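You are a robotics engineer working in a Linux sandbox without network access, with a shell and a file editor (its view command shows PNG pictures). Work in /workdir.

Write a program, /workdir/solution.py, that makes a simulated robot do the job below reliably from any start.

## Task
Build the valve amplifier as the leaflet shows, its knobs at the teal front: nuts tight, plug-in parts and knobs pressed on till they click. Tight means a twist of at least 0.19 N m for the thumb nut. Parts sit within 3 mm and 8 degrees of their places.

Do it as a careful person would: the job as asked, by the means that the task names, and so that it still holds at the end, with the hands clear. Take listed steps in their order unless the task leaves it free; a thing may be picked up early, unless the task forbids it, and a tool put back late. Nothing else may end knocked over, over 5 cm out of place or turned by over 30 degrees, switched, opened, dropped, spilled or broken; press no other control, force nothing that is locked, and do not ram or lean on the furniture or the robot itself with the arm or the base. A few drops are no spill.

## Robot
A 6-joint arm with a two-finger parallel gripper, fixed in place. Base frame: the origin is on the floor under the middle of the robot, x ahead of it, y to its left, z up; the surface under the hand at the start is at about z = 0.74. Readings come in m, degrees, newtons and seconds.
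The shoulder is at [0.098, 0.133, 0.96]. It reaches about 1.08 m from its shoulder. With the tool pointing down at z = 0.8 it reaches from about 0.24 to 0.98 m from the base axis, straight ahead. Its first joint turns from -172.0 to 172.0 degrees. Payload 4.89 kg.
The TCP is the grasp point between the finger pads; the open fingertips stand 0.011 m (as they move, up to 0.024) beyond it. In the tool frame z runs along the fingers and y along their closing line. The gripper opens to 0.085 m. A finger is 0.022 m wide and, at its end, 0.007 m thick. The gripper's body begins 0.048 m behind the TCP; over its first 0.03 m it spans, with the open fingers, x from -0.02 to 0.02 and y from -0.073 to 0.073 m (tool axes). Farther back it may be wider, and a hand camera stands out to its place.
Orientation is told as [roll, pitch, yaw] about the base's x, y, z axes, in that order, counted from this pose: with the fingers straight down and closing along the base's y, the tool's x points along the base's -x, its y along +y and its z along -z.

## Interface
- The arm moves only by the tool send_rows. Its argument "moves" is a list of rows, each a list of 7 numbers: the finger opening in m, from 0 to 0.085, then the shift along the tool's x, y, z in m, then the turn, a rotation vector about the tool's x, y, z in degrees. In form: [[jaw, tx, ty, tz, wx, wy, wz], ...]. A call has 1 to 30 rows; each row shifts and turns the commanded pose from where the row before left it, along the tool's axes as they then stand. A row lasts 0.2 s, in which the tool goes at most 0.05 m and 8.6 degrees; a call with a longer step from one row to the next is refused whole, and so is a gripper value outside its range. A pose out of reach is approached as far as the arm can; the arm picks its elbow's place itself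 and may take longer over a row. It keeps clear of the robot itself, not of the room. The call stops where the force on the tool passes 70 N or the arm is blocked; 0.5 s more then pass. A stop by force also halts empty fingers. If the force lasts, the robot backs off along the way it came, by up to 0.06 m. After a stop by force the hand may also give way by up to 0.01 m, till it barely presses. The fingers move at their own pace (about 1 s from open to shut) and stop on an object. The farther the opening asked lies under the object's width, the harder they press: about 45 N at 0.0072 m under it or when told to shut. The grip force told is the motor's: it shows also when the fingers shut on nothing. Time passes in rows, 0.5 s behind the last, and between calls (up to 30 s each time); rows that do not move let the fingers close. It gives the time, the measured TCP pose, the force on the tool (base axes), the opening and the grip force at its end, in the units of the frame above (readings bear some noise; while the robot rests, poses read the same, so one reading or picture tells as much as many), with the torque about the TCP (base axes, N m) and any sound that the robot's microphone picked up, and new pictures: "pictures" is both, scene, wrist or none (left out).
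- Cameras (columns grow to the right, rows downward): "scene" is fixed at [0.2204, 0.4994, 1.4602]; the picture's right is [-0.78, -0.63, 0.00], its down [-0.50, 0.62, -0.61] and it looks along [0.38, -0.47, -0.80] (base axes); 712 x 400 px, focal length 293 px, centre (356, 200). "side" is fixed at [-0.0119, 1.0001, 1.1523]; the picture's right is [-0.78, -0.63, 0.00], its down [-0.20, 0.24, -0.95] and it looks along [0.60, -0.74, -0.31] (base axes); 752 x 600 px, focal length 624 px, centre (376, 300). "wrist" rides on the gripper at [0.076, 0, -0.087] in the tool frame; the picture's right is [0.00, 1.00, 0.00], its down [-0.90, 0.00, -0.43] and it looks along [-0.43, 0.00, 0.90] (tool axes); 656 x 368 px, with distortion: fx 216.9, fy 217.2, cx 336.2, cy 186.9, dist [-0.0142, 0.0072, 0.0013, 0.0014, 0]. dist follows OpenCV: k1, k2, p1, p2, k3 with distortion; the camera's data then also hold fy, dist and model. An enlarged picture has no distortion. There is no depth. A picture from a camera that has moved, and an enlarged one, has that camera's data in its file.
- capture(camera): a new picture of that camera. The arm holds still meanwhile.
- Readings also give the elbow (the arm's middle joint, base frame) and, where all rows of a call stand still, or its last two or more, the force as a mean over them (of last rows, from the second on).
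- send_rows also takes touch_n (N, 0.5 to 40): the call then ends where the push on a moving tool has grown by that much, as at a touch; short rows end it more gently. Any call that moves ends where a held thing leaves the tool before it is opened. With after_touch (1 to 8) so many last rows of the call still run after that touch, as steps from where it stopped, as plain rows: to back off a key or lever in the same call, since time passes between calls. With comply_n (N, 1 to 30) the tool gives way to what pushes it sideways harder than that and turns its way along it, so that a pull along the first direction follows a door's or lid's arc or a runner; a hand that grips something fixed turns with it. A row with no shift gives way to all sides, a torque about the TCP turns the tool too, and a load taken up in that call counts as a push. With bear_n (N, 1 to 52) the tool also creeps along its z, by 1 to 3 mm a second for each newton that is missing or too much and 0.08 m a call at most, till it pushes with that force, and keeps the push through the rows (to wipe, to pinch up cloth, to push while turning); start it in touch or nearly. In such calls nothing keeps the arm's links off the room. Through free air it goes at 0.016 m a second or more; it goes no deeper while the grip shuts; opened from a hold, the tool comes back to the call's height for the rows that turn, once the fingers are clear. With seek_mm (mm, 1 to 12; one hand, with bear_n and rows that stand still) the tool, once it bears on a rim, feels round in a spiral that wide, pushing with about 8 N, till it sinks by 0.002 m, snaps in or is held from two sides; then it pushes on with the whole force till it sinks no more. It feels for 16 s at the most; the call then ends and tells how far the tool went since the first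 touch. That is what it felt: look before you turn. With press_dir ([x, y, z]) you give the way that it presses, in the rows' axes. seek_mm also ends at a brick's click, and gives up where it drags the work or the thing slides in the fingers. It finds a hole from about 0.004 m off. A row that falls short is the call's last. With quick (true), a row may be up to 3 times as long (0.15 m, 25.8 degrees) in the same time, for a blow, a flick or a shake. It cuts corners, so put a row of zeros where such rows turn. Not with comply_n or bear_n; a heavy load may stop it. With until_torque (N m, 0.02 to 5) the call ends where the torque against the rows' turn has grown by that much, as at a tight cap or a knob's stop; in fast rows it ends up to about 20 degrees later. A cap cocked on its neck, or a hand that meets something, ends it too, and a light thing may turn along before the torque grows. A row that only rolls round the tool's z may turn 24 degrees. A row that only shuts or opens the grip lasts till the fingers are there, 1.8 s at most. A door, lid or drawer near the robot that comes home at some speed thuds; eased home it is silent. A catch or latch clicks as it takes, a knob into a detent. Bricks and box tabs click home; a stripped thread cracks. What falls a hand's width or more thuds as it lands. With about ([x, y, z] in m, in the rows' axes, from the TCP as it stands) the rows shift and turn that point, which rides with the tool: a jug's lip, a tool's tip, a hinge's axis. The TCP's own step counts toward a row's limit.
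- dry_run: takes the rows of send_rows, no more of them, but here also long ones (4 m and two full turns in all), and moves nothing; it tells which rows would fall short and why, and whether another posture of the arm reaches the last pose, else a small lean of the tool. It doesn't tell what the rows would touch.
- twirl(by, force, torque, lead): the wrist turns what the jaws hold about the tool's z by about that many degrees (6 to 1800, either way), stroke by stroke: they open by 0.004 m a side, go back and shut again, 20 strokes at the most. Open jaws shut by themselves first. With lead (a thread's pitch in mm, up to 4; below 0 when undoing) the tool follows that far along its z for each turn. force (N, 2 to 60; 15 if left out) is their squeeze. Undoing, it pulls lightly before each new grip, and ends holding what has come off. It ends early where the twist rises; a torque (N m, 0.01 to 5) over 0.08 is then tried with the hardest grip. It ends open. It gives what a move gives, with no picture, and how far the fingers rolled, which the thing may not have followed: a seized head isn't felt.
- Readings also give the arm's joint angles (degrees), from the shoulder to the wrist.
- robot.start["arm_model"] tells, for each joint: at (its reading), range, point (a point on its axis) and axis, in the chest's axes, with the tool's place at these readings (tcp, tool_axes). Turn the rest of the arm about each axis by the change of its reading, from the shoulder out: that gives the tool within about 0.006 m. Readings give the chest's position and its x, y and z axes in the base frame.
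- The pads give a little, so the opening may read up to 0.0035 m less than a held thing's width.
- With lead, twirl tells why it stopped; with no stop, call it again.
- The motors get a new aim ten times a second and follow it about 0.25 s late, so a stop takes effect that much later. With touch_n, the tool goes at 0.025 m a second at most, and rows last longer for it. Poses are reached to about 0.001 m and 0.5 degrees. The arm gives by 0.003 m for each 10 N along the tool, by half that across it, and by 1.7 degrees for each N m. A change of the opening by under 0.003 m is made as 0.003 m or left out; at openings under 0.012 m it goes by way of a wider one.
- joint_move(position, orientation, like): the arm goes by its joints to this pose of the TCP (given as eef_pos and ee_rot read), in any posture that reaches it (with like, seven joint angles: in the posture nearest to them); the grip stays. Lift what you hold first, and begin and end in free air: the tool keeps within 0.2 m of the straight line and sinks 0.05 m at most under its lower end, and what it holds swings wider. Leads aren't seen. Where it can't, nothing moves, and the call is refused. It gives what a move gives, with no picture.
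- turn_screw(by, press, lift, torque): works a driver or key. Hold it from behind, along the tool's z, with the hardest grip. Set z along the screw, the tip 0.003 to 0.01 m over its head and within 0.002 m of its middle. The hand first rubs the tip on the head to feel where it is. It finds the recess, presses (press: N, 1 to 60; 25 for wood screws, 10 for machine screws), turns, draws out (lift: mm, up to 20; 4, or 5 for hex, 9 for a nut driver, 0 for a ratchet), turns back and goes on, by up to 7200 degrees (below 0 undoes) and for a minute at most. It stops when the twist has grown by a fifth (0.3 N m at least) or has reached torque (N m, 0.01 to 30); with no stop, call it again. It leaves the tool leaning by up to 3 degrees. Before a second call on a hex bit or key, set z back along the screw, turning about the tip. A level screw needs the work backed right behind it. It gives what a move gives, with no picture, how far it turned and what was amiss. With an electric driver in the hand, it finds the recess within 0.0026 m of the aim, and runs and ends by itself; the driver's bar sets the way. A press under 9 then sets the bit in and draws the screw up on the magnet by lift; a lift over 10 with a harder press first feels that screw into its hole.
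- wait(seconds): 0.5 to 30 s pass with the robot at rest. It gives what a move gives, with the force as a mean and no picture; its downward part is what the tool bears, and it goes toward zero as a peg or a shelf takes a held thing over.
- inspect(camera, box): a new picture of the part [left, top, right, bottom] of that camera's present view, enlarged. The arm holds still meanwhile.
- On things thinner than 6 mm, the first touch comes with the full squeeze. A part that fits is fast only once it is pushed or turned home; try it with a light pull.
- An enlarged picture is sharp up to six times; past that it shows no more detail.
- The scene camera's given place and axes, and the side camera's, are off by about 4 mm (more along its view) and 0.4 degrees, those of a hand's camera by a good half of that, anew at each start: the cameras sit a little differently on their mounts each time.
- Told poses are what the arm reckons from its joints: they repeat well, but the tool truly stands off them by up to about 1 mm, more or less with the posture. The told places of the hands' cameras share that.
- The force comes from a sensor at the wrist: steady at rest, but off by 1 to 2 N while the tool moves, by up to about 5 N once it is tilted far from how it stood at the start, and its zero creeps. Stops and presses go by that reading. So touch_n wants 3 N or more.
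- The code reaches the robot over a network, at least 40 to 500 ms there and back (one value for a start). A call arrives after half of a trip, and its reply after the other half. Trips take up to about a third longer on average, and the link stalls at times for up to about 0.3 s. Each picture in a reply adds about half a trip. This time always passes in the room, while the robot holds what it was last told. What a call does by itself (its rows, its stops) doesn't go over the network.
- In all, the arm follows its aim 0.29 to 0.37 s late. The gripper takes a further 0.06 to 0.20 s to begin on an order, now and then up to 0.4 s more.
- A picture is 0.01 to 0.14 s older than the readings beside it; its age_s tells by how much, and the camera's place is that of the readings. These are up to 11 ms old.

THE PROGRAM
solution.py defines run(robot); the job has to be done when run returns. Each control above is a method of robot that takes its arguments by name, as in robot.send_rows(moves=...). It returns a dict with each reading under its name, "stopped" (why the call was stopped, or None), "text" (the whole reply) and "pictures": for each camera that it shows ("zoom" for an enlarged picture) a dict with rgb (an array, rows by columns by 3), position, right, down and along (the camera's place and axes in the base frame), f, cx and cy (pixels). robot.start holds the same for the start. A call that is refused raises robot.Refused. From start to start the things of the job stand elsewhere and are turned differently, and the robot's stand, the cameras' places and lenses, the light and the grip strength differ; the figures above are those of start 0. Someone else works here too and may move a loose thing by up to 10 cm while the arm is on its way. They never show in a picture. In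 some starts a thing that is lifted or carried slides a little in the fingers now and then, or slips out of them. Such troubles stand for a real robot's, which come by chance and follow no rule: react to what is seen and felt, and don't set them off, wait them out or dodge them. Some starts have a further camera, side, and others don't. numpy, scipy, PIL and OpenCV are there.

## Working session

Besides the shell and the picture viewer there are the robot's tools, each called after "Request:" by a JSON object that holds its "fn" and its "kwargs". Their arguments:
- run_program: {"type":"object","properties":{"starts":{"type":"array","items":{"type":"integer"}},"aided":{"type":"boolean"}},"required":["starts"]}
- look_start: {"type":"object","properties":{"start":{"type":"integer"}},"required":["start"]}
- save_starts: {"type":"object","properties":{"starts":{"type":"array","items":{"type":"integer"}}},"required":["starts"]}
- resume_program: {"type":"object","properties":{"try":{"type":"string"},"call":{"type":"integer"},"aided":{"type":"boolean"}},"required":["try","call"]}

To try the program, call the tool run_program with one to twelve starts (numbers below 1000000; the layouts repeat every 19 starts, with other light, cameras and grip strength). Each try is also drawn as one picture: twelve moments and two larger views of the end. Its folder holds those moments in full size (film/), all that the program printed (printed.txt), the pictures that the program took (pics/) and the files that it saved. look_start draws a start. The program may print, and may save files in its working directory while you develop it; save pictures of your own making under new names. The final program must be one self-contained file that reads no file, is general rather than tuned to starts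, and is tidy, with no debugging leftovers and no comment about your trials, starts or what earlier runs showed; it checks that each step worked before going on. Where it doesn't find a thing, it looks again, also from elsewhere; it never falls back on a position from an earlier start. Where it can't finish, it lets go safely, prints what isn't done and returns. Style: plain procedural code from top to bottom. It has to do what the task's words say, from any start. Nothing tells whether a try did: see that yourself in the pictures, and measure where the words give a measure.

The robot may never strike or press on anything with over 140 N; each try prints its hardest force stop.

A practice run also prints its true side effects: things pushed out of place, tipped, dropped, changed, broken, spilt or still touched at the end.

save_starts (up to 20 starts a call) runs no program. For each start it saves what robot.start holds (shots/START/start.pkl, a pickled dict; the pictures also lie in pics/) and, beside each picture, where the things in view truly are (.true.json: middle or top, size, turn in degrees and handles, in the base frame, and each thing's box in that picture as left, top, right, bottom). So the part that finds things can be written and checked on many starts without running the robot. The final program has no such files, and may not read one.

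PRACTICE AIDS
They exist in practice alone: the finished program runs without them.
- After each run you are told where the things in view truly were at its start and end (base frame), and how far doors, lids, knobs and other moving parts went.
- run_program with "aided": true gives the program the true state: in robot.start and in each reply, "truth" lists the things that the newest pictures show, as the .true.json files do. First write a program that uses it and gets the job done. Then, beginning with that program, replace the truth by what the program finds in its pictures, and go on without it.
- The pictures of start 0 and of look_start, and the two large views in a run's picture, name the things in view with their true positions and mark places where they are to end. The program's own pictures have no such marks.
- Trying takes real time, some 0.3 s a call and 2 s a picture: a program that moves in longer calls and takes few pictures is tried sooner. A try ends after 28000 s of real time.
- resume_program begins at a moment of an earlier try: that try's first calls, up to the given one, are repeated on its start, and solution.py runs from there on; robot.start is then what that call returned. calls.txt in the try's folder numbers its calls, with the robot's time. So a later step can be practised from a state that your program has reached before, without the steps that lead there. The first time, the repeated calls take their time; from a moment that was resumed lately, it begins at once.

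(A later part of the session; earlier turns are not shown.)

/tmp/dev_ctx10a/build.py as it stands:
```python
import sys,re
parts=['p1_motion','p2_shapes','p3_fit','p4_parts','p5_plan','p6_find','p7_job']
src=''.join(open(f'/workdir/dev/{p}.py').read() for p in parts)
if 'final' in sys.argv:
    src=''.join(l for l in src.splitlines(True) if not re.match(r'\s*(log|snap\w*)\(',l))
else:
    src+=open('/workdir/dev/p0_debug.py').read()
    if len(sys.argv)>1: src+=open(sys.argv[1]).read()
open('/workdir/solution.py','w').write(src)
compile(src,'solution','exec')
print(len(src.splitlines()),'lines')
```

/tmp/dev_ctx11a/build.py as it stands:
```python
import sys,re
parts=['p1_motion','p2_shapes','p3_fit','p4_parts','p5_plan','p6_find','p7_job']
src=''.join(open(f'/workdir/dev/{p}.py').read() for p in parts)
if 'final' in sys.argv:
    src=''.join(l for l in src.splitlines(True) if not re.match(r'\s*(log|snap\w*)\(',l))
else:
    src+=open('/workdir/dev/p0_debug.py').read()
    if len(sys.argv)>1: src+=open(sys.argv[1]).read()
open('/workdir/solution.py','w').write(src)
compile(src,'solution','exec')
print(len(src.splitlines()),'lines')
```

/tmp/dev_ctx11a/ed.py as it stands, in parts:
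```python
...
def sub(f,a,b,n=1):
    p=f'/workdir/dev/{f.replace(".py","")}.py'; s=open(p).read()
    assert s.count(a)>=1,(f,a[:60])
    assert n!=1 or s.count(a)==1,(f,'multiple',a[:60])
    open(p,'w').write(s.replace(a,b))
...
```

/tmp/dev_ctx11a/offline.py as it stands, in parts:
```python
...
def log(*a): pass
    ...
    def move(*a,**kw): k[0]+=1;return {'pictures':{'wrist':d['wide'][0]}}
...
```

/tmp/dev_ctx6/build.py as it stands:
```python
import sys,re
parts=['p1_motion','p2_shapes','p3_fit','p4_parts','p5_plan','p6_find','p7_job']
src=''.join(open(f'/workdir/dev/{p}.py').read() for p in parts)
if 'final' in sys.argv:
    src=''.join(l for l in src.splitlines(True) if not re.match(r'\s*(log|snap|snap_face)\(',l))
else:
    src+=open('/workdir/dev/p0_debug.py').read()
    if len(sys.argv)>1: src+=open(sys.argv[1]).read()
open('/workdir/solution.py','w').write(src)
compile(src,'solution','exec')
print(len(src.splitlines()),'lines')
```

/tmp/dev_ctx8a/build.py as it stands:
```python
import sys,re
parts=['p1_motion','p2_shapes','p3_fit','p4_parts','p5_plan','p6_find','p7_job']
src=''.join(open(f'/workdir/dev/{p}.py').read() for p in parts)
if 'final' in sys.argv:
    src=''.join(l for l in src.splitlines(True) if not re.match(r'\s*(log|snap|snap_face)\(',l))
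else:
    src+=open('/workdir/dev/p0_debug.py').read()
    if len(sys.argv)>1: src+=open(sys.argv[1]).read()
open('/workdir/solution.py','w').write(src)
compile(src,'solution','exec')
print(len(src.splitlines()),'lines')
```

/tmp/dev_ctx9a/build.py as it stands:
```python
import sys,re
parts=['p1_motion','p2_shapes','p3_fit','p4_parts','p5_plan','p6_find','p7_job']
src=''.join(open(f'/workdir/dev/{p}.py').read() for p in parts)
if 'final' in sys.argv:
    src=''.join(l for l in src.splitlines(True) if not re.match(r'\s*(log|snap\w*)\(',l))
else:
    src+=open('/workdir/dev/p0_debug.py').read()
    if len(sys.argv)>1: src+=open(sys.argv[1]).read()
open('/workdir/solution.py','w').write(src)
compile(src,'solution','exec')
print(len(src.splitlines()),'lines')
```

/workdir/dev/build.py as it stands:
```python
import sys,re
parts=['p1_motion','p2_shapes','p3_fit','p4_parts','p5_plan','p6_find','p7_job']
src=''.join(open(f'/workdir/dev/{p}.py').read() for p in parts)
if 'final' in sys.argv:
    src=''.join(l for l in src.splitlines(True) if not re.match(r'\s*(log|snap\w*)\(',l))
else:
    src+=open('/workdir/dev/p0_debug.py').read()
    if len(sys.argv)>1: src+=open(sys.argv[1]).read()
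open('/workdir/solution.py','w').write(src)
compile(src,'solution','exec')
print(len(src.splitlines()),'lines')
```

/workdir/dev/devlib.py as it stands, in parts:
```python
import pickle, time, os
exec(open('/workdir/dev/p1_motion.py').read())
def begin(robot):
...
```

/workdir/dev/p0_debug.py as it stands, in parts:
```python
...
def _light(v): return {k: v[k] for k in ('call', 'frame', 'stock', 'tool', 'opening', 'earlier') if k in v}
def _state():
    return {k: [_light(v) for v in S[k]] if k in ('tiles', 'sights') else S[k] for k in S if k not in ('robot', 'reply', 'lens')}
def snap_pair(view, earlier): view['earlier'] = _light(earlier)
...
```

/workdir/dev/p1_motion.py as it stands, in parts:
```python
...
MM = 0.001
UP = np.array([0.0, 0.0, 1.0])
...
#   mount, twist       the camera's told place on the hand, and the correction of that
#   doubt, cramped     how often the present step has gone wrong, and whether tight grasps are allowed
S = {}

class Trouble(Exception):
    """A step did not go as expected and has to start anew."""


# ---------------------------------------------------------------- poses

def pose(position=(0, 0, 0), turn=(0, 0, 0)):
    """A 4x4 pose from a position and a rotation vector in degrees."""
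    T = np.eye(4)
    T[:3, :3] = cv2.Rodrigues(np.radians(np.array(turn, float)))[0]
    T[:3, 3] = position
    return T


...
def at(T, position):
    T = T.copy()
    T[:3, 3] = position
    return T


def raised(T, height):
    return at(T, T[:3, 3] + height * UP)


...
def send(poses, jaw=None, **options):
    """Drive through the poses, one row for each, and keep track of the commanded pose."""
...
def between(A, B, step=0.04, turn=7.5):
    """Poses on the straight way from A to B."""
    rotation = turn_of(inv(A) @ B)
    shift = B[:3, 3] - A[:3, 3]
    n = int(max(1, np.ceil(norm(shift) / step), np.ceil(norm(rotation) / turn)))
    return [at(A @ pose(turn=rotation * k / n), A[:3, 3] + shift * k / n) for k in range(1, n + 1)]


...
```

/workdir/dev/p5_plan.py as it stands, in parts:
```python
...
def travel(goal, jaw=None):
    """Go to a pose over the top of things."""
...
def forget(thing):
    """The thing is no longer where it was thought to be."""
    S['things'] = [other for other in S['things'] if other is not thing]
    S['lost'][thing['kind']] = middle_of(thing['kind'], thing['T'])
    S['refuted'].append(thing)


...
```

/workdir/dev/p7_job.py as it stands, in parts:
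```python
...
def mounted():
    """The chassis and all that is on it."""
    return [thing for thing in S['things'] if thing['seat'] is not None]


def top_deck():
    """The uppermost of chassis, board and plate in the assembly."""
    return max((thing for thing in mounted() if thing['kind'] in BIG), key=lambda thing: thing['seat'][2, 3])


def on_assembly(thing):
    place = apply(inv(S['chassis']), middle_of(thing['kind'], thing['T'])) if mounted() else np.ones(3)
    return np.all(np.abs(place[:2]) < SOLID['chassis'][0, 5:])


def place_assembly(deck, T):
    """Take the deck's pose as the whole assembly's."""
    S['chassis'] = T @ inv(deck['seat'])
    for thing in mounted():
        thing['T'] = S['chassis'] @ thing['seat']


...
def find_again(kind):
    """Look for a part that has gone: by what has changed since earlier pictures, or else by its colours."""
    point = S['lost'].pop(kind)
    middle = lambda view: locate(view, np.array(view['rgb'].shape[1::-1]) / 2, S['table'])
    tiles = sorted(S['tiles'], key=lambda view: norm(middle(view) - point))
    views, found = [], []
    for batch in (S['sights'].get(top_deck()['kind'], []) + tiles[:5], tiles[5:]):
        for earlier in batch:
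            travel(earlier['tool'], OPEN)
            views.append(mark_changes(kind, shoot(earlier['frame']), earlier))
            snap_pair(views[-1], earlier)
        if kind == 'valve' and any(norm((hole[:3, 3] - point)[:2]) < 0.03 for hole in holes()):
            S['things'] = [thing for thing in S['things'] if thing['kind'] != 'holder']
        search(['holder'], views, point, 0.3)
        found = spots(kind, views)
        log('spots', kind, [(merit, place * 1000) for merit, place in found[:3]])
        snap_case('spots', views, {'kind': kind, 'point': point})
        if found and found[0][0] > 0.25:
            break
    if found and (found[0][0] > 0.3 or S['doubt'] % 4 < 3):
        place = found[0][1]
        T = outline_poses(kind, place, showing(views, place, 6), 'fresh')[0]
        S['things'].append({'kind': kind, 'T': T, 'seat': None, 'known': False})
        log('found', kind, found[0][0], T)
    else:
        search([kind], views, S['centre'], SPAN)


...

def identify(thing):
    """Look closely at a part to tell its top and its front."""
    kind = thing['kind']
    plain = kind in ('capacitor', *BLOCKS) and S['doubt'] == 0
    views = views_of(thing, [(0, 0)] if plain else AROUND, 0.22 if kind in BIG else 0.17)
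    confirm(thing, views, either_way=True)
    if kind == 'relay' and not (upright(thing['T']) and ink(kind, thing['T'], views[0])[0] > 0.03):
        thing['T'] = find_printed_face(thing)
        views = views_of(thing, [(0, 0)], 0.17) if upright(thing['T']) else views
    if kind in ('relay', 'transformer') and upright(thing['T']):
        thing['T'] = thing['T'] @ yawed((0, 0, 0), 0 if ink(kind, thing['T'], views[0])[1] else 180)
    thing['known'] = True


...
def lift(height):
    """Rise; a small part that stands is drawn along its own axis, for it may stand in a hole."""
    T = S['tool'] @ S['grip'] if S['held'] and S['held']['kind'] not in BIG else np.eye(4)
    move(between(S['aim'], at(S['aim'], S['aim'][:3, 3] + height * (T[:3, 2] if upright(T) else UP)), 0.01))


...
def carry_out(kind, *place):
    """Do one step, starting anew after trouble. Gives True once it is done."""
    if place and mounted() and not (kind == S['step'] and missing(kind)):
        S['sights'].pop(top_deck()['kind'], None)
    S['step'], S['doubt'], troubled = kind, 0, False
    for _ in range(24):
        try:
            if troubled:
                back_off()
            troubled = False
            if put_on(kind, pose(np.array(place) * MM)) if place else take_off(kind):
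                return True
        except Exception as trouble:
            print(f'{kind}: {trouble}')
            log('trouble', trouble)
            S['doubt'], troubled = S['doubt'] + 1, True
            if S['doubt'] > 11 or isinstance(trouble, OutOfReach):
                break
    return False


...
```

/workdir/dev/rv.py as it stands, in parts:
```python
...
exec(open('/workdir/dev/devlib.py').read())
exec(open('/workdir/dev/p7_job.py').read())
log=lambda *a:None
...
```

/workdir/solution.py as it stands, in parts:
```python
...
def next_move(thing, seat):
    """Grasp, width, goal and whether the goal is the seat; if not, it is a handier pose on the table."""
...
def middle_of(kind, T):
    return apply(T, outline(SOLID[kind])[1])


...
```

```bash
cd /workdir/dev; cp -r /workdir/dev /tmp/dev_ctx12a; cp /workdir/solution.py /tmp/solution_037.py; cat > /tmp/e3.py <<'EOF'
exec(open('/workdir/dev/ed.py').read())
sub('p1_motion.py', '''    """A step did not go as expected and has to start anew."""
''', '''    """A step did not go as expected and has to start anew."""


class ShutIn(Trouble):
    """A part lies where no new start of the step can get at it."""
''')
sub('p1_motion.py', '''#   doubt, cramped     how often the present step has gone wrong, and whether tight grasps are allowed
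''', '''#   step, doubt        the kind of part that the present step is about, and how often that step has gone wrong
#   cramped            whether tight grasps are allowed
''')
sub('p7_job.py', '''    views, found = [], []
    for batch in (S['sights'].get(top_deck()['kind'], []) + tiles[:5], tiles[5:]):
''', '''    sights = S['sights'].get(top_deck()['kind'], []) if mounted() else []
    views, found = [], []
    for batch in (sights + tiles[:5], tiles[5:]):
''')
sub('p7_job.py', '''            identify(thing)
        if choice := next_move(thing, seat):
''', '''            identify(thing)
        if thing['kind'] == 'nut' and under_plate(thing):
            raise ShutIn('the nut lies under the plate')
        if choice := next_move(thing, seat):
''')
sub('p7_job.py', '''def place_assembly(deck, T):
''', '''def under_plate(thing):
    deck = top_deck()
    below = middle_of(thing['kind'], thing['T'])[2] < deck['T'][2, 3] - 3 * MM
    return deck['kind'] == 'plate' and on_assembly(thing) and below


def place_assembly(deck, T):
''')
sub('p7_job.py', 'isinstance(trouble, OutOfReach)', 'isinstance(trouble, ShutIn)')
sub('p0_debug.py', '''    return {k: [_light(v) for v in S[k]] if k in ('tiles', 'sights') else S[k] for k in S if k not in ('robot', 'reply', 'lens')}''',
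'''    return {k: [_light(v) for v in S[k]] if k == 'tiles' else {q: [_light(v) for v in S[k][q]] for q in S[k]} if k == 'sights' else S[k] for k in S if k not in ('robot', 'reply', 'lens')}''')
EOF
cat ed.py; python3 /tmp/e3.py; cat offline.py | head -60; cat cs.py | head -70; grep -n "sights\|S\['seat'\]" *.py | grep -v "^p[1-7]"
```

```text
import re
def sub(f,a,b,n=1):
    p=f'/workdir/dev/{f.replace(".py","")}.py'; s=open(p).read()
    assert s.count(a)>=1,(f,a[:60])
    assert n!=1 or s.count(a)==1,(f,'multiple',a[:60])
    open(p,'w').write(s.replace(a,b))
def subfn(f,name,new):
    p=f'/workdir/dev/{f.replace(".py","")}.py'; s=open(p).read()
    m=re.search(r'^def '+name+r'\(.*?(?=^\n\n(?:def |@|# ---|[A-Z_]+ = )|\Z)',s,re.S|re.M)
    assert m,name
    open(p,'w').write(s[:m.start()]+new.strip('\n')+'\n'+s[m.end():])
import sys,glob,pickle,os,time
os.makedirs('/tmp/off',exist_ok=True);os.chdir('/tmp/off')
exec(open('/workdir/solution.py').read())
np.set_printoptions(precision=3,suppress=True,linewidth=200)
def log(*a): pass
def setup(n):
    d=pickle.load(open(glob.glob(f'/workdir/runs/01[12]_start{n}/data.pkl')[0],'rb'))
    class R: start=d['start']
    S.clear();S.update(robot=R, things=[], clutter=[], rests=[], kind='board', lost={}, refuted=[], held=None, jaw=OPEN, table=0.74, tint=np.array([85.0, 115.0, 140.0]),twist=np.eye(4), certainty=np.diag(np.array([1.5, 1.5, 4, 0.4, 0.4, 0.4]) ** -2.0), looks=1, surveys=0, tiles=[], sights=[], studied=None,dice=np.random.default_rng(0),doubt=0,cramped=False,misled=0)
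    learn_arm(d['start']);note(d['start']);return d
def do_survey(n):
    global move,take_tiles
    d=setup(n);m0=move;k=[0]
    def move(*a,**kw): k[0]+=1;return {'pictures':{'wrist':d['wide'][0]}}
    take_tiles=lambda places:[make_view(p,True) for p in d['tiles']]
    t=t1=time.time();survey();c=S['centre'];move=m0
    tc=np.mean([t['centre'] for t in d['truth'] if t['name'] in('amplifier board','top plate','amplifier chassis')],0)
    L=[T for s,T in S['clutter'] if s is SOLID['leaflet']]
    pl=[t for t in S['things'] if t['kind']=='plate'][0]
    print(n,'kit err',round(np.linalg.norm((c-tc)[:2])*1000),'looks',k[0],'things',len(S['things']),'leaf',[np.round(apply(inv(yawed(T[:3,3],heading(T[:3,0]))),pl['T'][:3,3])*1000) for T in L],'t',round(t1-t),round(time.time()-t1))
    print('   ',[(t['kind'][:3],squared_up(t['T']),round(min(np.linalg.norm(middle_of(t['kind'],t['T'])-u['centre']) for u in d['truth'])*1000,1)) for t in S['things'] if t['kind'] in BLOCKS])
    pickle.dump({k:S[k] for k in ('things','clutter','rests','bare','corner','workplace','twist','centre')},open(f'/tmp/sv{n}.pkl','wb'))
rt=lambda a,b: route(a,b) or detour(a,b)
def do_plan(n,turn=0):
    setup(n);S.update(pickle.load(open(f'/tmp/sv{n}.pkl','rb')));S['aim']=hand_pose(S['centre']*(.7,.7,0)+(0,0,1.05),heading(S['centre']))
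    ch=loose('chassis')[0];ch['seat']=np.eye(4);S['chassis']=ch['T'];out=[];t0=time.time();tr=0
    for t in S['things']:
        if t['kind'] in('relay','capacitor','regulator'): t['T']=yawed(middle_of(t['kind'],t['T']),turn)@pose(-middle_of(t['kind'],t['T']))@t['T'] if turn%180==0 or t['kind']=='relay' else t['T']
    for kind,*p in STEPS:
        seat=pose(np.array(p)*MM);s=kind[:3]
        for i in range(5):
            th=loose(kind)[0]
            try: G,w,goal,direct=next_move(th,S['chassis']@seat)
            except TypeError as e: s+='!!';break
            lean=np.degrees(np.arccos(np.clip(-(th['T']@G)[2,2],-1,1)));fr=room(th['T']@G,w+.014,standing(th))*1000;fg=room(goal@G,w+.004,standing(th))*1000
            if lean>5 or not direct or min(fr,fg)<3: s+=f"({lean:.0f},{fr:.0f},{fg:.0f})"
            t1=time.time()
            if rt(S['aim'],raised(th['T']@G,.06)) is None: s+='?a'
            S.update(held=th,grip=inv(G),width=w)
            if rt(raised(th['T']@G,.04),raised(goal@G,FITS[kind][0]*MM if direct else .025)) is None: s+='?b'
            tr+=time.time()-t1
            S['held']=None;th['T']=goal;S['aim']=S['tool']=raised(goal@G,.06)
            if direct: th['seat']=inv(S['chassis'])@goal;break
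        if len(s)>3: out.append(s)
    print(n,f't{time.time()-t0:.0f}/{tr:.0f}',' '.join(out),flush=True)
if __name__=='__main__':
    for n in range(int(sys.argv[2]),19,2):
        do_survey(n) if sys.argv[1]=='s' else do_plan(n,int(sys.argv[3]))
# dev: recovery cases of a run
exec(open('/workdir/dev/rv.py').read())
import os
np.set_printoptions(precision=3,suppress=True,linewidth=200)
_calls={}
def view_of(run,light):
    if run not in _calls:
        calls=[int(l.split()[0]) for l in open(f'/workdir/runs/{run}/calls.txt') if 'inspect' in l]
        fs=sorted(glob.glob(f'/workdir/runs/{run}/pics/*_zoom.png'),key=lambda f:int(f.split('/')[-1].split('_')[0]))
        _calls[run]=dict(zip(calls,fs))
    f=_calls[run][light['call']]
    j=json.load(open(f[:-3]+'json')); j['rgb']=cv2.imread(f)[...,::-1].copy()
    S['reply']={'width':light['opening']}
    return make_view(j,True)|{k:light[k] for k in ('call','frame','stock')}
def load_case(f):
    run=f.split('/')[-2]; c=pickle.load(open(f,'rb')); S.clear(); S.update(c['S']); c['run']=run
    c['light']=c['views']; c['views']=[view_of(run,l) for l in c['light']]
    return c
def cases(pat,name):
    return sorted(glob.glob(f'/workdir/runs/{pat}/case_*_{name}.pkl'),key=lambda f:(f.split('/')[-2],int(f.split('_')[-2])))
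def case_file(start,call):
    run=sorted(glob.glob(f'/workdir/runs/*_start{start}'))[-1]
    fs=sorted(glob.glob(run+'/case_*.pkl'),key=lambda f:abs(int(f.split('_')[-2])-call))
    return fs[0]
def overlay(view,items,others=(),gain=1.3):
    im=np.clip(view['rgb'][...,::-1]*gain,0,255).astype(np.uint8).copy()
    for shape,T,col in items:
        p,w=visible_edges(shape,T,view,others)
        if len(p):
            for u,v in project(view,apply(T,p))[0]: cv2.circle(im,(int(u*16),int(v*16)),14,col,-1,cv2.LINE_AA,4)
    return im
def crop(im,view,point,size,out=220):
    (u,v),d=project(view,point); r=size*view['f']/d
    M=np.array([[-out/2/r,0,out/2+u*out/2/r],[0,-out/2/r,out/2+v*out/2/r]])
    return cv2.warpAffine(im,M,(out,out),flags=cv2.INTER_AREA)
def sheet(ims,cols,path='/tmp/m.png'):
    ims=list(ims)
    while len(ims)%cols: ims.append(ims[0]*0)
    cv2.imwrite(path,np.vstack([np.hstack(ims[k:k+cols]) for k in range(0,len(ims),cols)]))
def label(im,t): cv2.putText(im,str(t),(2,12),0,0.42,(0,255,255),1,cv2.LINE_AA); return im
inject.py:11:        fresh = _st['step'] != (kind, S['seat'].tobytes()) and upright(S['picked'][0])
inject.py:12:        way = np.linalg.norm((S['chassis'] @ S['seat'] - S['picked'][0])[:2, 3])
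inject.py:20:            _st['left'], _st['step'] = None, (kind, S['seat'].tobytes())
offline.py:9:    S.clear();S.update(robot=R, things=[], clutter=[], rests=[], kind='board', lost={}, refuted=[], held=None, jaw=OPEN, table=0.74, tint=np.array([85.0, 115.0, 140.0]),twist=np.eye(4), certainty=np.diag(np.array([1.5, 1.5, 4, 0.4, 0.4, 0.4]) ** -2.0), looks=1, surveys=0, tiles=[], sights=[], studied=None,dice=np.random.default_rng(0),doubt=0,cramped=False,misled=0)
p0_debug.py:30:    return {k: [_light(v) for v in S[k]] if k == 'tiles' else {q: [_light(v) for v in S[k][q]] for q in S[k]} if k == 'sights' else S[k] for k in S if k not in ('robot', 'reply', 'lens')}
```

```bash
cd /workdir/dev; sed -i 's/sights=\[\]/sights={}/' offline.py
python3 - <<'EOF'
s=open('/workdir/dev/inject.py').read()
s=s.replace("S['seat']","_st['seat']")
s+='''
_put_on = put_on
def put_on(kind, seat):
    _st['seat'] = seat
    return _put_on(kind, seat)
'''
open('/workdir/dev/inject.py','w').write(s)
EOF
cat > inject_hole.py <<'EOF'

# dev: drop one nut into a valve hole on purpose
_st = {'done': False, 'rng': None}
_insert = insert
def insert(thing, seat):
    if _st['rng'] is None:
        start = S['robot'].start
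        _st['rng'] = np.random.default_rng(int(start['pictures']['scene']['rgb'][::9, ::9].sum()))
        _st['k'] = int(_st['rng'].integers(1, 4))
    rng = _st['rng']
    if thing['kind'] == 'nut' and not _st['done'] and sum(t['kind'] == 'nut' for t in mounted()) == _st['k']:
        _st['done'] = True
        lift(0.04)
        goal = S['chassis'] @ pose(np.array([rng.choice([-25, 25]) + rng.normal(0, 0.4), -1 + rng.normal(0, 0.4), 64]) * MM)
        travel(at(S['aim'], S['aim'][:3, 3] + (goal - S['aim'] @ S['grip'])[:3, 3] + 0.02 * UP))
        move(between(S['aim'], raised(S['aim'], -0.02), 0.01))
        log('INJECTED nut', inv(S['chassis']) @ S['tool'] @ S['grip'])
        S['held'], thing['T'] = None, S['tool'] @ S['grip']
        send([S['aim']], S['width'] + 8 * MM)
        forget(thing)
        raise Trouble('the nut slipped out of the fingers')
    return _insert(thing, seat)
EOF
cat > names.py <<'EOF'
# dev: unused and undefined names in the final build
import ast,builtins,re,sys
parts=['p1_motion','p2_shapes','p3_fit','p4_parts','p5_plan','p6_find','p7_job']
src=''.join(open(f'/workdir/dev/{p}.py').read() for p in parts)
src=''.join(l for l in src.splitlines(True) if not re.match(r'\s*(log|snap\w*)\(',l))
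t=ast.parse(src)
top=set()
for n in t.body:
    if isinstance(n,(ast.FunctionDef,ast.ClassDef)): top.add(n.name)
    elif isinstance(n,(ast.Import,ast.ImportFrom)): top|={a.asname or a.name for a in n.names}
    elif isinstance(n,ast.Assign):
        for x in n.targets: top|={m.id for m in ast.walk(x) if isinstance(m,ast.Name)}
loads={m.id for m in ast.walk(t) if isinstance(m,ast.Name) and isinstance(m.ctx,ast.Load)}
print('unused top',top-loads)
for n in t.body:
    st={m.id for m in ast.walk(n) if isinstance(m,ast.Name) and isinstance(m.ctx,ast.Store)}
    args={m.arg for m in ast.walk(n) if isinstance(m,ast.arg)}
    ex={m.name for m in ast.walk(n) if isinstance(m,(ast.ExceptHandler,ast.FunctionDef)) and m.name}
    ld={m.id for m in ast.walk(n) if isinstance(m,ast.Name) and isinstance(m.ctx,ast.Load)}
    if u:=ld-st-args-ex-top-set(dir(builtins)): print('undefined',getattr(n,'name',n.lineno),u)
    if isinstance(n,ast.FunctionDef) and (u:=(st|args)-ld-{'_'}): print('unused local',n.name,u)
keys=re.findall(r"S\['(\w+)'\]",src)
print('S keys used once',[k for k in set(keys) if keys.count(k)==1])
print('long',[i+1 for i,l in enumerate(src.splitlines()) if len(l)>120], len(src.splitlines()),'lines')
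EOF
python3 names.py; python3 build.py; cd /workdir; (OMP_NUM_THREADS=1 python3 dev/offline.py p 0 0 > /tmp/o0.txt 2>&1 & OMP_NUM_THREADS=1 python3 dev/offline.py p 1 0 > /tmp/o1.txt 2>&1; wait); cat /tmp/o0.txt /tmp/o1.txt | cut -c1-220
```

```text
unused top {'run'}
unused local slide_onto_edges {'row'}
unused local from_above {'total'}
S keys used once []
long [] 1954 lines
2061 lines
0 t19/4 boa(15,8,13) cap(45,8,7) cap(0,10,8)(55,7,7) reg(55,7,8)(0,20,3) rel(0,8,7)(45,8,7)(0,18,3)
2 t23/4 cap(0,9,8)(45,8,7) cap(0,10,8)(55,7,7) reg(35,8,7)(0,20,3) rel(55,7,7)(0,18,3)
4 t18/3 cap(55,7,7) cap(55,7,7) reg(35,8,7)(0,20,3) rel(45,8,7)(0,18,3)
6 t19/5 boa(15,7,13) cap(0,10,8)(45,8,7) cap(0,9,8)(45,8,7) reg(55,7,8)(0,20,3) rel(35,8,7)(0,18,3)
8 t18/3 cap(55,7,7) cap(35,8,7) reg(45,8,7)(0,20,3) rel(55,7,7)(0,18,3)
10 t16/3 boa(23,25,17) cap(0,6,8)(55,7,7) cap(15,8,7)(55,7,7) reg(35,8,7)(0,20,3) rel(35,8,7)(0,18,3) pla(15,8,13)
12 t20/3 cap(0,7,8)(55,7,7) cap(55,7,7) reg(15,8,7)(45,8,7)(0,20,3) rel(0,8,7)(55,7,7)(0,18,3)
14 t19/4 boa(25,8,16) cap(0,10,8)(55,7,7) cap(0,9,8)(45,8,7) reg(45,8,7)(0,20,3) rel(0,5,7)(55,7,7)(0,18,3) pla(15,7,13)
16 t19/4 cap(0,10,8)(55,7,7) cap(15,8,7)(55,7,7) reg(55,7,8)(0,20,3) rel(45,6,7)(0,18,3) sle(15,20,19)
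18 t17/3 cap(45,1,7) cap(15,8,7)(55,7,7) reg(55,7,8)(0,20,3) rel(55,7,7)(0,18,3)
1 t17/4 boa(22,25,17) cap(0,7,8)(45,8,7) cap(35,4,7) tra(23,14,12) reg(35,8,7)(0,20,3) rel(0,8,7)(45,8,7)(0,18,3)
3 t20/4 boa(8,6,21) cap(45,8,7) cap(55,7,7) reg(55,7,8)(0,11,3) rel(55,7,7)(0,18,3) val(15,22,26)
5 t20/4 cap(45,8,7) cap(0,9,8)(45,8,7) reg(45,4,7)(0,20,3) rel(55,7,7)(0,18,3)
7 t14/4 boa(12,7,14) cap(35,7,7) cap(45,7,7) reg(0,8,7)(45,8,7)(0,20,3) rel(35,8,7)(0,18,3)
9 t17/4 boa(15,6,13) cap(45,8,7) cap(55,7,7) tra(15,15,13) reg(45,8,7)(45,8,7)(0,20,3) rel(35,7,7)(0,18,3)
11 t17/3 cap(0,8,8)(55,7,7) cap(45,8,7) reg(35,8,7)(0,20,3) rel(45,8,7)(0,18,3) sle(15,20,19)
13 t15/3 boa(23,11,17) cap(0,9,8)(45,8,7) cap(45,8,7) tra(15,15,13) reg(45,8,7)(0,20,3) rel(55,7,7)(0,18,3)
15 t20/4 boa(15,6,13) cap(0,9,8)(45,8,7) cap(0,10,8)(45,7,7) reg(0,8,7)(55,7,8)(0,20,3) rel(55,7,7)(0,18,3)
17 t20/4 boa(13,9,18) cap(0,10,8)(55,7,7) cap(45,8,7) reg(0,8,7)(55,7,8)(0,20,3) rel(0,8,7)(55,7,7)(0,18,3)
```

```bash
cd /workdir; python3 dev/build.py dev/inject_hole.py
```

```text
2083 lines
```

Request:
{"fn": "run_program", "kwargs": {"starts": [160,161,162,163]}}

```text
start 160: the program ran to its end; ended at 2035 s after 825 calls; force stops 1, the hardest at 70 N; side effects: none; picture: runs/038_start160/film.png
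truly, at the start (base frame, m): amplifier chassis middle [0.556, 0.29, 0.776], turned -90.0 degrees; amplifier board middle [0.722, 0.46, 0.78], turned -85.0 degrees; top plate middle [0.735, 0.254, 0.764], turned -90.0 degrees; spacer sleeve middle [0.649, 0.319, 0.757], turned 2.0 degrees; spacer sleeve middle [0.511, 0.167, 0.757], turned -176.0 degrees; spacer sleeve middle [0.451, 0.364, 0.757], turned -145.0 degrees; spacer sleeve middle [0.458, 0.193, 0.757], turned -23.0 degrees; transformer middle [0.58, 0.532, 0.754], turned -85.0 degrees; speaker relay middle [0.329, 0.439, 0.75], turned -174.0 degrees; finned regulator middle [0.496, 0.62, 0.748], turned -142.0 degrees; can capacitor middle [0.643, 0.617, 0.751], turned 54.0 degrees; can capacitor middle [0.427, 0.421, 0.751], turned -40.0 degrees; radio valve middle [0.692, 0.07, 0.779], turned -95.0 degrees; radio valve middle [0.687, 0.016, 0.779], turned -95.0 degrees; control knob middle [0.607, 0.427, 0.748], turned -88.0 degrees; control knob middle [0.552, 0.468, 0.748], turned -69.0 degrees
truly, at the end (base frame, m): amplifier chassis middle [0.55, 0.292, 0.776], turned -92.0 degrees; amplifier board middle [0.277, 0.377, 0.766], turned -154.0 degrees; top plate middle [0.312, 0.551, 0.75], turned -21.0 degrees; spacer sleeve middle [0.314, 0.429, 0.753], turned 176.0 degrees; spacer sleeve middle [0.474, 0.16, 0.747], turned -80.0 degrees; spacer sleeve middle [0.539, 0.239, 0.764], turned 99.0 degrees; spacer sleeve middle [0.383, 0.318, 0.747], turned 108.0 degrees; transformer middle [0.293, 0.344, 0.756], turned -155.0 degrees; speaker relay middle [0.332, 0.413, 0.755], turned -155.0 degrees; finned regulator middle [0.215, 0.357, 0.757], turned 25.0 degrees; can capacitor middle [0.247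, 0.326, 0.757], turned -80.0 degrees; can capacitor middle [0.337, 0.369, 0.757], turned 156.0 degrees; radio valve middle [0.692, 0.07, 0.779], turned -95.0 degrees; radio valve middle [0.687, 0.016, 0.779], turned -95.0 degrees; control knob middle [0.607, 0.427, 0.748], turned -88.0 degrees; control knob middle [0.552, 0.468, 0.748], turned -69.0 degrees
nut: the nut slipped out of the fingers
nut: the nut lies under the plate
nut: the fingers did not close on the nut
nut: the nut is not where it was
nut: the place on the table is taken
plate: the assembly has moved
plate: the assembly is not where it was
plate: the assembly is not where it was
plate: the assembly is not where it was
plate: the assembly is not where it was
plate: the assembly is not where it was
plate: the assembly is not where it was
plate: the assembly is not where it was
plate: the assembly is not where it was
plate: the assembly is not where it was
plate: the assembly is not where it was
plate: the assembly is not where it was
Not done: plate, nut, nut, nut, nut, valve, valve, knob, knob, knob

start 161: the program ran to its end; ended at 3511 s after 1085 calls; force stops 0; side effects: none; picture: runs/038_start161/film.png
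truly, at the start (base frame, m): amplifier chassis middle [0.625, 0.385, 0.776], turned -77.0 degrees; amplifier board middle [0.835, 0.572, 0.78], turned -90.0 degrees; top plate middle [0.835, 0.354, 0.764], turned -90.0 degrees; spacer sleeve middle [0.485, 0.347, 0.757], turned -25.0 degrees; spacer sleeve middle [0.738, 0.351, 0.757], turned -60.0 degrees; spacer sleeve middle [0.745, 0.404, 0.757], turned 25.0 degrees; spacer sleeve middle [0.741, 0.146, 0.757], turned 178.0 degrees; transformer middle [0.705, 0.682, 0.754], turned 69.0 degrees; speaker relay middle [0.471, 0.425, 0.75], turned 143.0 degrees; finned regulator middle [0.795, 0.713, 0.748], turned -1.0 degrees; can capacitor middle [0.494, 0.52, 0.751], turned 59.0 degrees; can capacitor middle [0.497, 0.654, 0.751], turned -48.0 degrees; radio valve middle [0.798, 0.224, 0.779], turned -89.0 degrees; radio valve middle [0.799, 0.17, 0.779], turned -89.0 degrees; control knob middle [0.674, 0.604, 0.748], turned -111.0 degrees; control knob middle [0.749, 0.523, 0.748], turned -82.0 degrees
truly, at the end (base frame, m): amplifier chassis middle [0.625, 0.413, 0.776], turned -79.0 degrees; amplifier board middle [0.626, 0.413, 0.788], turned -79.0 degrees; top plate middle [0.626, 0.412, 0.806], turned -79.0 degrees; spacer sleeve middle [0.658, 0.502, 0.782], turned -36.0 degrees; spacer sleeve middle [0.564, 0.483, 0.78], turned -120.0 degrees; spacer sleeve middle [0.518, 0.327, 0.747], turned 14.0 degrees; spacer sleeve middle [0.71, 0.371, 0.747], turned -173.0 degrees; transformer middle [0.663, 0.42, 0.779], turned -79.0 degrees; speaker relay middle [0.605, 0.475, 0.777], turned -79.0 degrees; finned regulator middle [0.63, 0.348, 0.779], turned -80.0 degrees; can capacitor middle [0.649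, 0.469, 0.779], turned 83.0 degrees; can capacitor middle [0.668, 0.37, 0.779], turned 160.0 degrees; radio valve middle [0.62, 0.437, 0.801], turned -124.0 degrees; radio valve middle [0.63, 0.388, 0.801], turned -64.0 degrees; control knob middle [0.594, 0.37, 0.81], turned -85.0 degrees; control knob middle [0.58, 0.441, 0.81], turned -72.0 degrees
capacitor: the capacitor slipped out of the fingers
nut: the nut slipped out of the fingers
nut: the nut lies under the plate
nut: the fingers did not close on the nut
plate: the assembly has moved
plate: the assembly is not where it was
The amplifier is built.

start 162: the program ran to its end; ended at 1876 s after 790 calls; force stops 0; side effects: none; picture: runs/038_start162/film.png
truly, at the start (base frame, m): amplifier chassis middle [0.482, -0.646, 0.776], turned 176.0 degrees; amplifier board middle [0.678, -0.828, 0.78], turned 180.0 degrees; top plate middle [0.454, -0.835, 0.764], turned 180.0 degrees; spacer sleeve middle [0.291, -0.67, 0.757], turned -114.0 degrees; spacer sleeve middle [0.436, -0.742, 0.757], turned -58.0 degrees; spacer sleeve middle [0.242, -0.542, 0.757], turned 76.0 degrees; spacer sleeve middle [0.23, -0.608, 0.757], turned 93.0 degrees; transformer middle [0.625, -0.559, 0.754], turned -36.0 degrees; speaker relay middle [0.626, -0.485, 0.75], turned 108.0 degrees; finned regulator middle [0.505, -0.5, 0.748], turned -157.0 degrees; can capacitor middle [0.624, -0.709, 0.751], turned -69.0 degrees; can capacitor middle [0.731, -0.655, 0.751], turned 161.0 degrees; radio valve middle [0.244, -0.788, 0.779], turned 170.0 degrees; radio valve middle [0.191, -0.779, 0.779], turned 170.0 degrees; control knob middle [0.681, -0.552, 0.748], turned -148.0 degrees; control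 knob middle [0.623, -0.657, 0.748], turned 173.0 degrees
truly, at the end (base frame, m): amplifier chassis middle [0.482, -0.646, 0.776], turned 176.0 degrees; amplifier board middle [0.481, -0.646, 0.789], turned 176.0 degrees; top plate middle [0.307, -0.491, 0.75], turned -160.0 degrees; spacer sleeve middle [0.404, -0.594, 0.782], turned -101.0 degrees; spacer sleeve middle [0.566, -0.604, 0.782], turned -94.0 degrees; spacer sleeve middle [0.398, -0.689, 0.782], turned 30.0 degrees; spacer sleeve middle [0.56, -0.7, 0.782], turned 89.0 degrees; transformer middle [0.479, -0.683, 0.779], turned 176.0 degrees; speaker relay middle [0.547, -0.642, 0.778], turned 176.0 degrees; finned regulator middle [0.417, -0.633, 0.78], turned -4.0 degrees; can capacitor middle [0.529, -0.682, 0.78], turned -3.0 degrees; can capacitor middle [0.429, -0.676, 0.78], turned 70.0 degrees; radio valve middle [0.244, -0.788, 0.779], turned 170.0 degrees; radio valve middle [0.191, -0.779, 0.779], turned 170.0 degrees; control knob middle [0.681, -0.552, 0.748], turned -148.0 degrees; control knob middle [0.623, -0.657, 0.748], turned 173.0 degrees
nut: the nut slipped out of the fingers
nut: the nut lies under the plate
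nut: the fingers did not close on the nut
nut: the nut is not where it was
nut: the nut is not where it was
nut: the nut is not where it was
nut: the nut is not where it was
nut: the nut is not where it was
nut: the nut is not where it was
nut: a nut is still missing
nut: the nut is not where it was
nut: the nut is not where it was
nut: the nut is not where it was
nut: a nut is still missing
Not done: plate, nut, nut, nut, nut, valve, valve, knob, knob, knob

start 163: the program ran to its end; ended at 3796 s after 1164 calls; force stops 0; side effects: none; picture: runs/038_start163/film.png
truly, at the start (base frame, m): amplifier chassis middle [0.402, 0.52, 0.776], turned -49.0 degrees; amplifier board middle [0.385, 0.788, 0.78], turned 133.0 degrees; top plate middle [0.566, 0.628, 0.764], turned -45.0 degrees; spacer sleeve middle [0.811, 0.556, 0.757], turned 77.0 degrees; spacer sleeve middle [0.673, 0.472, 0.757], turned 30.0 degrees; spacer sleeve middle [0.297, 0.474, 0.757], turned 65.0 degrees; spacer sleeve middle [0.704, 0.449, 0.757], turned 98.0 degrees; transformer middle [0.16, 0.583, 0.754], turned 166.0 degrees; speaker relay middle [0.287, 0.712, 0.75], turned 47.0 degrees; finned regulator middle [0.221, 0.526, 0.748], turned -91.0 degrees; can capacitor middle [0.148, 0.71, 0.751], turned 97.0 degrees; can capacitor middle [0.344, 0.421, 0.751], turned 75.0 degrees; radio valve middle [0.551, 0.465, 0.779], turned -40.0 degrees; radio valve middle [0.592, 0.43, 0.779], turned -40.0 degrees; control knob middle [0.253, 0.684, 0.748], turned -55.0 degrees; control knob middle [0.297, 0.628, 0.748], turned -79.0 degrees
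truly, at the end (base frame, m): amplifier chassis middle [0.401, 0.518, 0.776], turned -48.0 degrees; amplifier board middle [0.401, 0.518, 0.789], turned -48.0 degrees; top plate middle [0.402, 0.518, 0.809], turned -49.0 degrees; spacer sleeve middle [0.491, 0.49, 0.782], turned -10.0 degrees; spacer sleeve middle [0.419, 0.426, 0.782], turned 140.0 degrees; spacer sleeve middle [0.312, 0.548, 0.782], turned 15.0 degrees; spacer sleeve middle [0.384, 0.611, 0.782], turned 139.0 degrees; transformer middle [0.429, 0.543, 0.779], turned -48.0 degrees; speaker relay middle [0.352, 0.561, 0.778], turned -49.0 degrees; finned regulator middle [0.438, 0.464, 0.78], turned 131.0 degrees; can capacitor middle [0.459, 0.503, 0.78], turned -156.0 degrees; can capacitor middle [0.393, 0.578, 0.78], turned -75.0 degrees; radio valve middle [0.384, 0.536, 0.802], turned 41.0 degrees; radio valve middle [0.417, 0.499, 0.802], turned -34.0 degrees; control knob middle [0.396, 0.465, 0.812], turned -24.0 degrees; control knob middle [0.348, 0.519, 0.812], turned -136.0 degrees
relay: the place on the table is taken
relay: the fingers did not close on the relay
nut: the nut slipped out of the fingers
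nut: the nut lies under the plate
nut: the fingers did not close on the nut
nut: the nut slipped out of the fingers
nut: the nut slipped out of the fingers
The amplifier is built.
```

```bash
cd /workdir; ls -la --time-style=full-iso runs/038_start16*/log.txt runs/038_start16*/film.png; ls runs | tail -6; grep -c . solution.py; for s in 160 161 162 163; do tail -1 runs/038_start$s/log.txt; done
```

```text
-rw-r--r-- 1 agent agent 1491498 1970-01-01 00:00:00.000000000 +0000 runs/038_start160/film.png
-rw-r--r-- 1 agent agent   18119 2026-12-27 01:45:39.335107881 +0000 runs/038_start160/log.txt
-rw-r--r-- 1 agent agent 1360540 1970-01-01 00:00:00.000000000 +0000 runs/038_start161/film.png
-rw-r--r-- 1 agent agent   31395 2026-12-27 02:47:00.843848381 +0000 runs/038_start161/log.txt
-rw-r--r-- 1 agent agent 1621016 1970-01-01 00:00:00.000000000 +0000 runs/038_start162/film.png
-rw-r--r-- 1 agent agent   18903 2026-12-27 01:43:49.148133734 +0000 runs/038_start162/log.txt
-rw-r--r-- 1 agent agent 1284656 1970-01-01 00:00:00.000000000 +0000 runs/038_start163/film.png
-rw-r--r-- 1 agent agent   31594 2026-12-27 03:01:53.135275050 +0000 runs/038_start163/log.txt
037_start166
037_start191
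038_start160
038_start161
038_start162
038_start163
1732
  2035 c825 cpu 177.60
  3511 c1085 cpu 204.02
  1876 c790 cpu 248.61
  3796 c1164 cpu 183.62
```

```bash
cd /workdir; grep -n -B14 -A12 "the place on the table is taken" runs/038_start163/log.txt | cut -c1-200 | head -60; echo; grep -c EXC runs/038_start16*/log.txt; for s in 160 161 162 163; do grep "DONE plate\|INJECTED" runs/038_start$s/log.txt | head -2 | cut -c1-100; done
```

```text
102-   440 c230 grip regulator 0.76 0.77 [-0.07 -0.03 0.08] [0.04 -0.07 0.04]
103-   446 c232 lower 1.00 [-1.00 0.40 1.10] True
104-   447 c233 press 10 {} <0.3 0.4 0.8|0.1 -0.0 -0.3> [-2.20 -0.80 9.90] False None
105-   447 c234    ! send_rows {'heard': 'snap'}
106-   449 c234 press 36 {} <0.0 0.8 -2.1|0.3 -0.0 -0.3> [-6.60 -3.90 32.60] True None
107-   454 c237 DONE regulator 65 -9 25
108-   468 c245 confirm relay 0.73 1 [-2.85 0.62 0.0000] [-0.68 -0.73 0.0000]
109-   470 c247 relay face 0.75
110-   470 c247 ink 0.12 5.75 -0.70
111-   470 c247 plan relay False <-16.9 0.0 26.9|0.0 135.0 0.0> <92.6 602.6 741.0|0.0 0.0 80.0>
112-   478 c249 confirm relay 0.73 1 [0.02 -1.35 0.0000] [-0.67 -0.74 0.0000]
113-   484 c252 shut relay 26.90 27.00 42.60 [0.20 -0.60 1.40]
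114-   484 c253 held [-0.65 0.10 1.18] [0.14 2.73 -0.0113]
115-   495 c257 lower 13.66 [0.40 -0.20 2.80] True
116:   495 c257 trouble the place on the table is taken
117-   508 c261 lower 0.33 [0.40 -0.10 1.80] True
118-   527 c270 askew 0.27 0.78 <289.0 711.5 751.2|-38.3 85.3 38.1>
119-   527 c270 confirm relay 0.78 1 [9.22 10.32 0.99] [0.66 0.75 -0.0196]
120-   536 c272 relay face 0.85
121-   536 c272 ink 0.11 6.55 -0.60
122-   536 c272 plan relay False <-16.9 0.0 26.9|0.0 135.0 0.0> <348.6 666.6 741.0|0.0 0.0 0.0>
123-   544 c274 confirm relay 0.91 1 [0.46 -0.91 0.0000] [-0.66 -0.75 0.0196]
124-   550 c277 shut relay 0.00 27.00 34.00 [0.40 -0.10 1.10]
125-   551 c278 trouble the fingers did not close on the relay
126-   584 c296 spots relay [[0.90 [358.59 686.62 748.97]] [0.23 [324.59 568.62 832.97]] [0.16 [382.59 622.62 826.97]]]
127-   584 c296 found relay 0.90 <366.8 676.4 754.2|-103.4 22.3 94.2>
128-   596 c302 askew 0.60 0.76 <348.3 675.6 751.0|-36.9 84.4 36.9>

runs/038_start160/log.txt:0
runs/038_start161/log.txt:0
runs/038_start162/log.txt:0
runs/038_start163/log.txt:0
   751 c376 DONE plate 0 0 62
   997 c432 INJECTED nut <-24.9 -1.2 64.2|0.1 -0.2 92.9>
   889 c471 DONE plate 0 0 62
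  1326 c565 INJECTED nut <-25.3 0.5 63.7|-0.7 0.4 77.4>
   757 c406 DONE plate 0 0 62
   992 c462 INJECTED nut <-24.0 -1.6 63.5|0.3 0.2 -175.8>
   984 c496 DONE plate 0 0 62
  1646 c631 INJECTED nut <-24.4 -1.0 63.5|0.1 -0.2 48.3>
```

```bash
cd /workdir; for r in 033_start110 033_start100 038_start160 038_start163; do echo $r; ls -la --time-style=+%H:%M runs/$r/S_*.pkl | awk '{print $6, $7}' | sed 's#runs/.*/##' | sort | awk '{printf "%s %s; ", $1,$2}'; echo; done; uptime
```

```text
033_start110
16:24 S_58.pkl; 16:27 S_116.pkl; 16:29 S_162.pkl; 16:30 S_182.pkl; 16:32 S_228.pkl; 16:34 S_268.pkl; 16:35 S_283.pkl; 16:36 S_300.pkl; 16:37 S_317.pkl; 16:38 S_332.pkl; 16:38 S_351.pkl; 16:45 S_386.pkl; 16:52 S_421.pkl; 16:59 S_456.pkl; 17:05 S_491.pkl; 17:06 S_509.pkl; 17:07 S_527.pkl; 17:09 S_545.pkl; 17:10 S_563.pkl; 17:11 S_581.pkl; 
033_start100
16:23 S_52.pkl; 16:25 S_80.pkl; 16:27 S_125.pkl; 16:28 S_127.pkl; 16:31 S_214.pkl; 16:32 S_234.pkl; 16:34 S_267.pkl; 16:35 S_283.pkl; 16:37 S_338.pkl; 16:38 S_355.pkl; 16:39 S_370.pkl; 16:40 S_387.pkl; 16:40 S_402.pkl; 16:42 S_423.pkl; 16:48 S_458.pkl; 16:54 S_490.pkl; 17:00 S_525.pkl; 17:08 S_560.pkl; 17:09 S_578.pkl; 17:11 S_599.pkl; 17:12 S_617.pkl; 17:13 S_635.pkl; 17:14 S_653.pkl; 
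038_start160
00:44 S_66.pkl; 00:47 S_117.pkl; 00:49 S_156.pkl; 00:50 S_182.pkl; 00:53 S_221.pkl; 00:55 S_265.pkl; 00:56 S_286.pkl; 00:57 S_307.pkl; 00:59 S_328.pkl; 01:00 S_349.pkl; 01:01 S_376.pkl; 01:11 S_417.pkl; 01:12 S_433.pkl; 01:13 S_456.pkl; 01:27 S_477.pkl; 01:28 S_488.pkl; 01:28 S_494.pkl; 01:30 S_519.pkl; 01:32 S_551.pkl; 01:34 S_568.pkl; 01:35 S_589.pkl; 01:36 S_614.pkl; 01:37 S_635.pkl; 01:38 S_656.pkl; 01:39 S_677.pkl; 01:40 S_698.pkl; 01:41 S_719.pkl; 01:41 S_740.pkl; 01:42 S_761.pkl; 01:43 S_782.pkl; 01:44 S_803.pkl; 01:45 S_824.pkl; 
038_start163
00:44 S_67.pkl; 00:47 S_132.pkl; 00:50 S_172.pkl; 00:51 S_198.pkl; 00:53 S_237.pkl; 00:54 S_257.pkl; 00:56 S_278.pkl; 01:00 S_363.pkl; 01:02 S_386.pkl; 01:03 S_408.pkl; 01:05 S_431.pkl; 01:08 S_469.pkl; 01:09 S_496.pkl; 01:19 S_537.pkl; 01:28 S_575.pkl; 01:38 S_616.pkl; 01:39 S_632.pkl; 01:40 S_655.pkl; 02:17 S_718.pkl; 02:17 S_729.pkl; 02:18 S_735.pkl; 02:22 S_793.pkl; 02:23 S_818.pkl; 02:23 S_833.pkl; 02:25 S_859.pkl; 02:35 S_911.pkl; 02:42 S_949.pkl; 02:47 S_996.pkl; 02:54 S_1043.pkl; 02:56 S_1067.pkl; 02:57 S_1091.pkl; 02:58 S_1115.pkl; 03:00 S_1139.pkl; 03:01 S_1163.pkl; 
 03:58:46 up 20:31,  0 users,  load average: 0.00, 0.00, 0.00
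```

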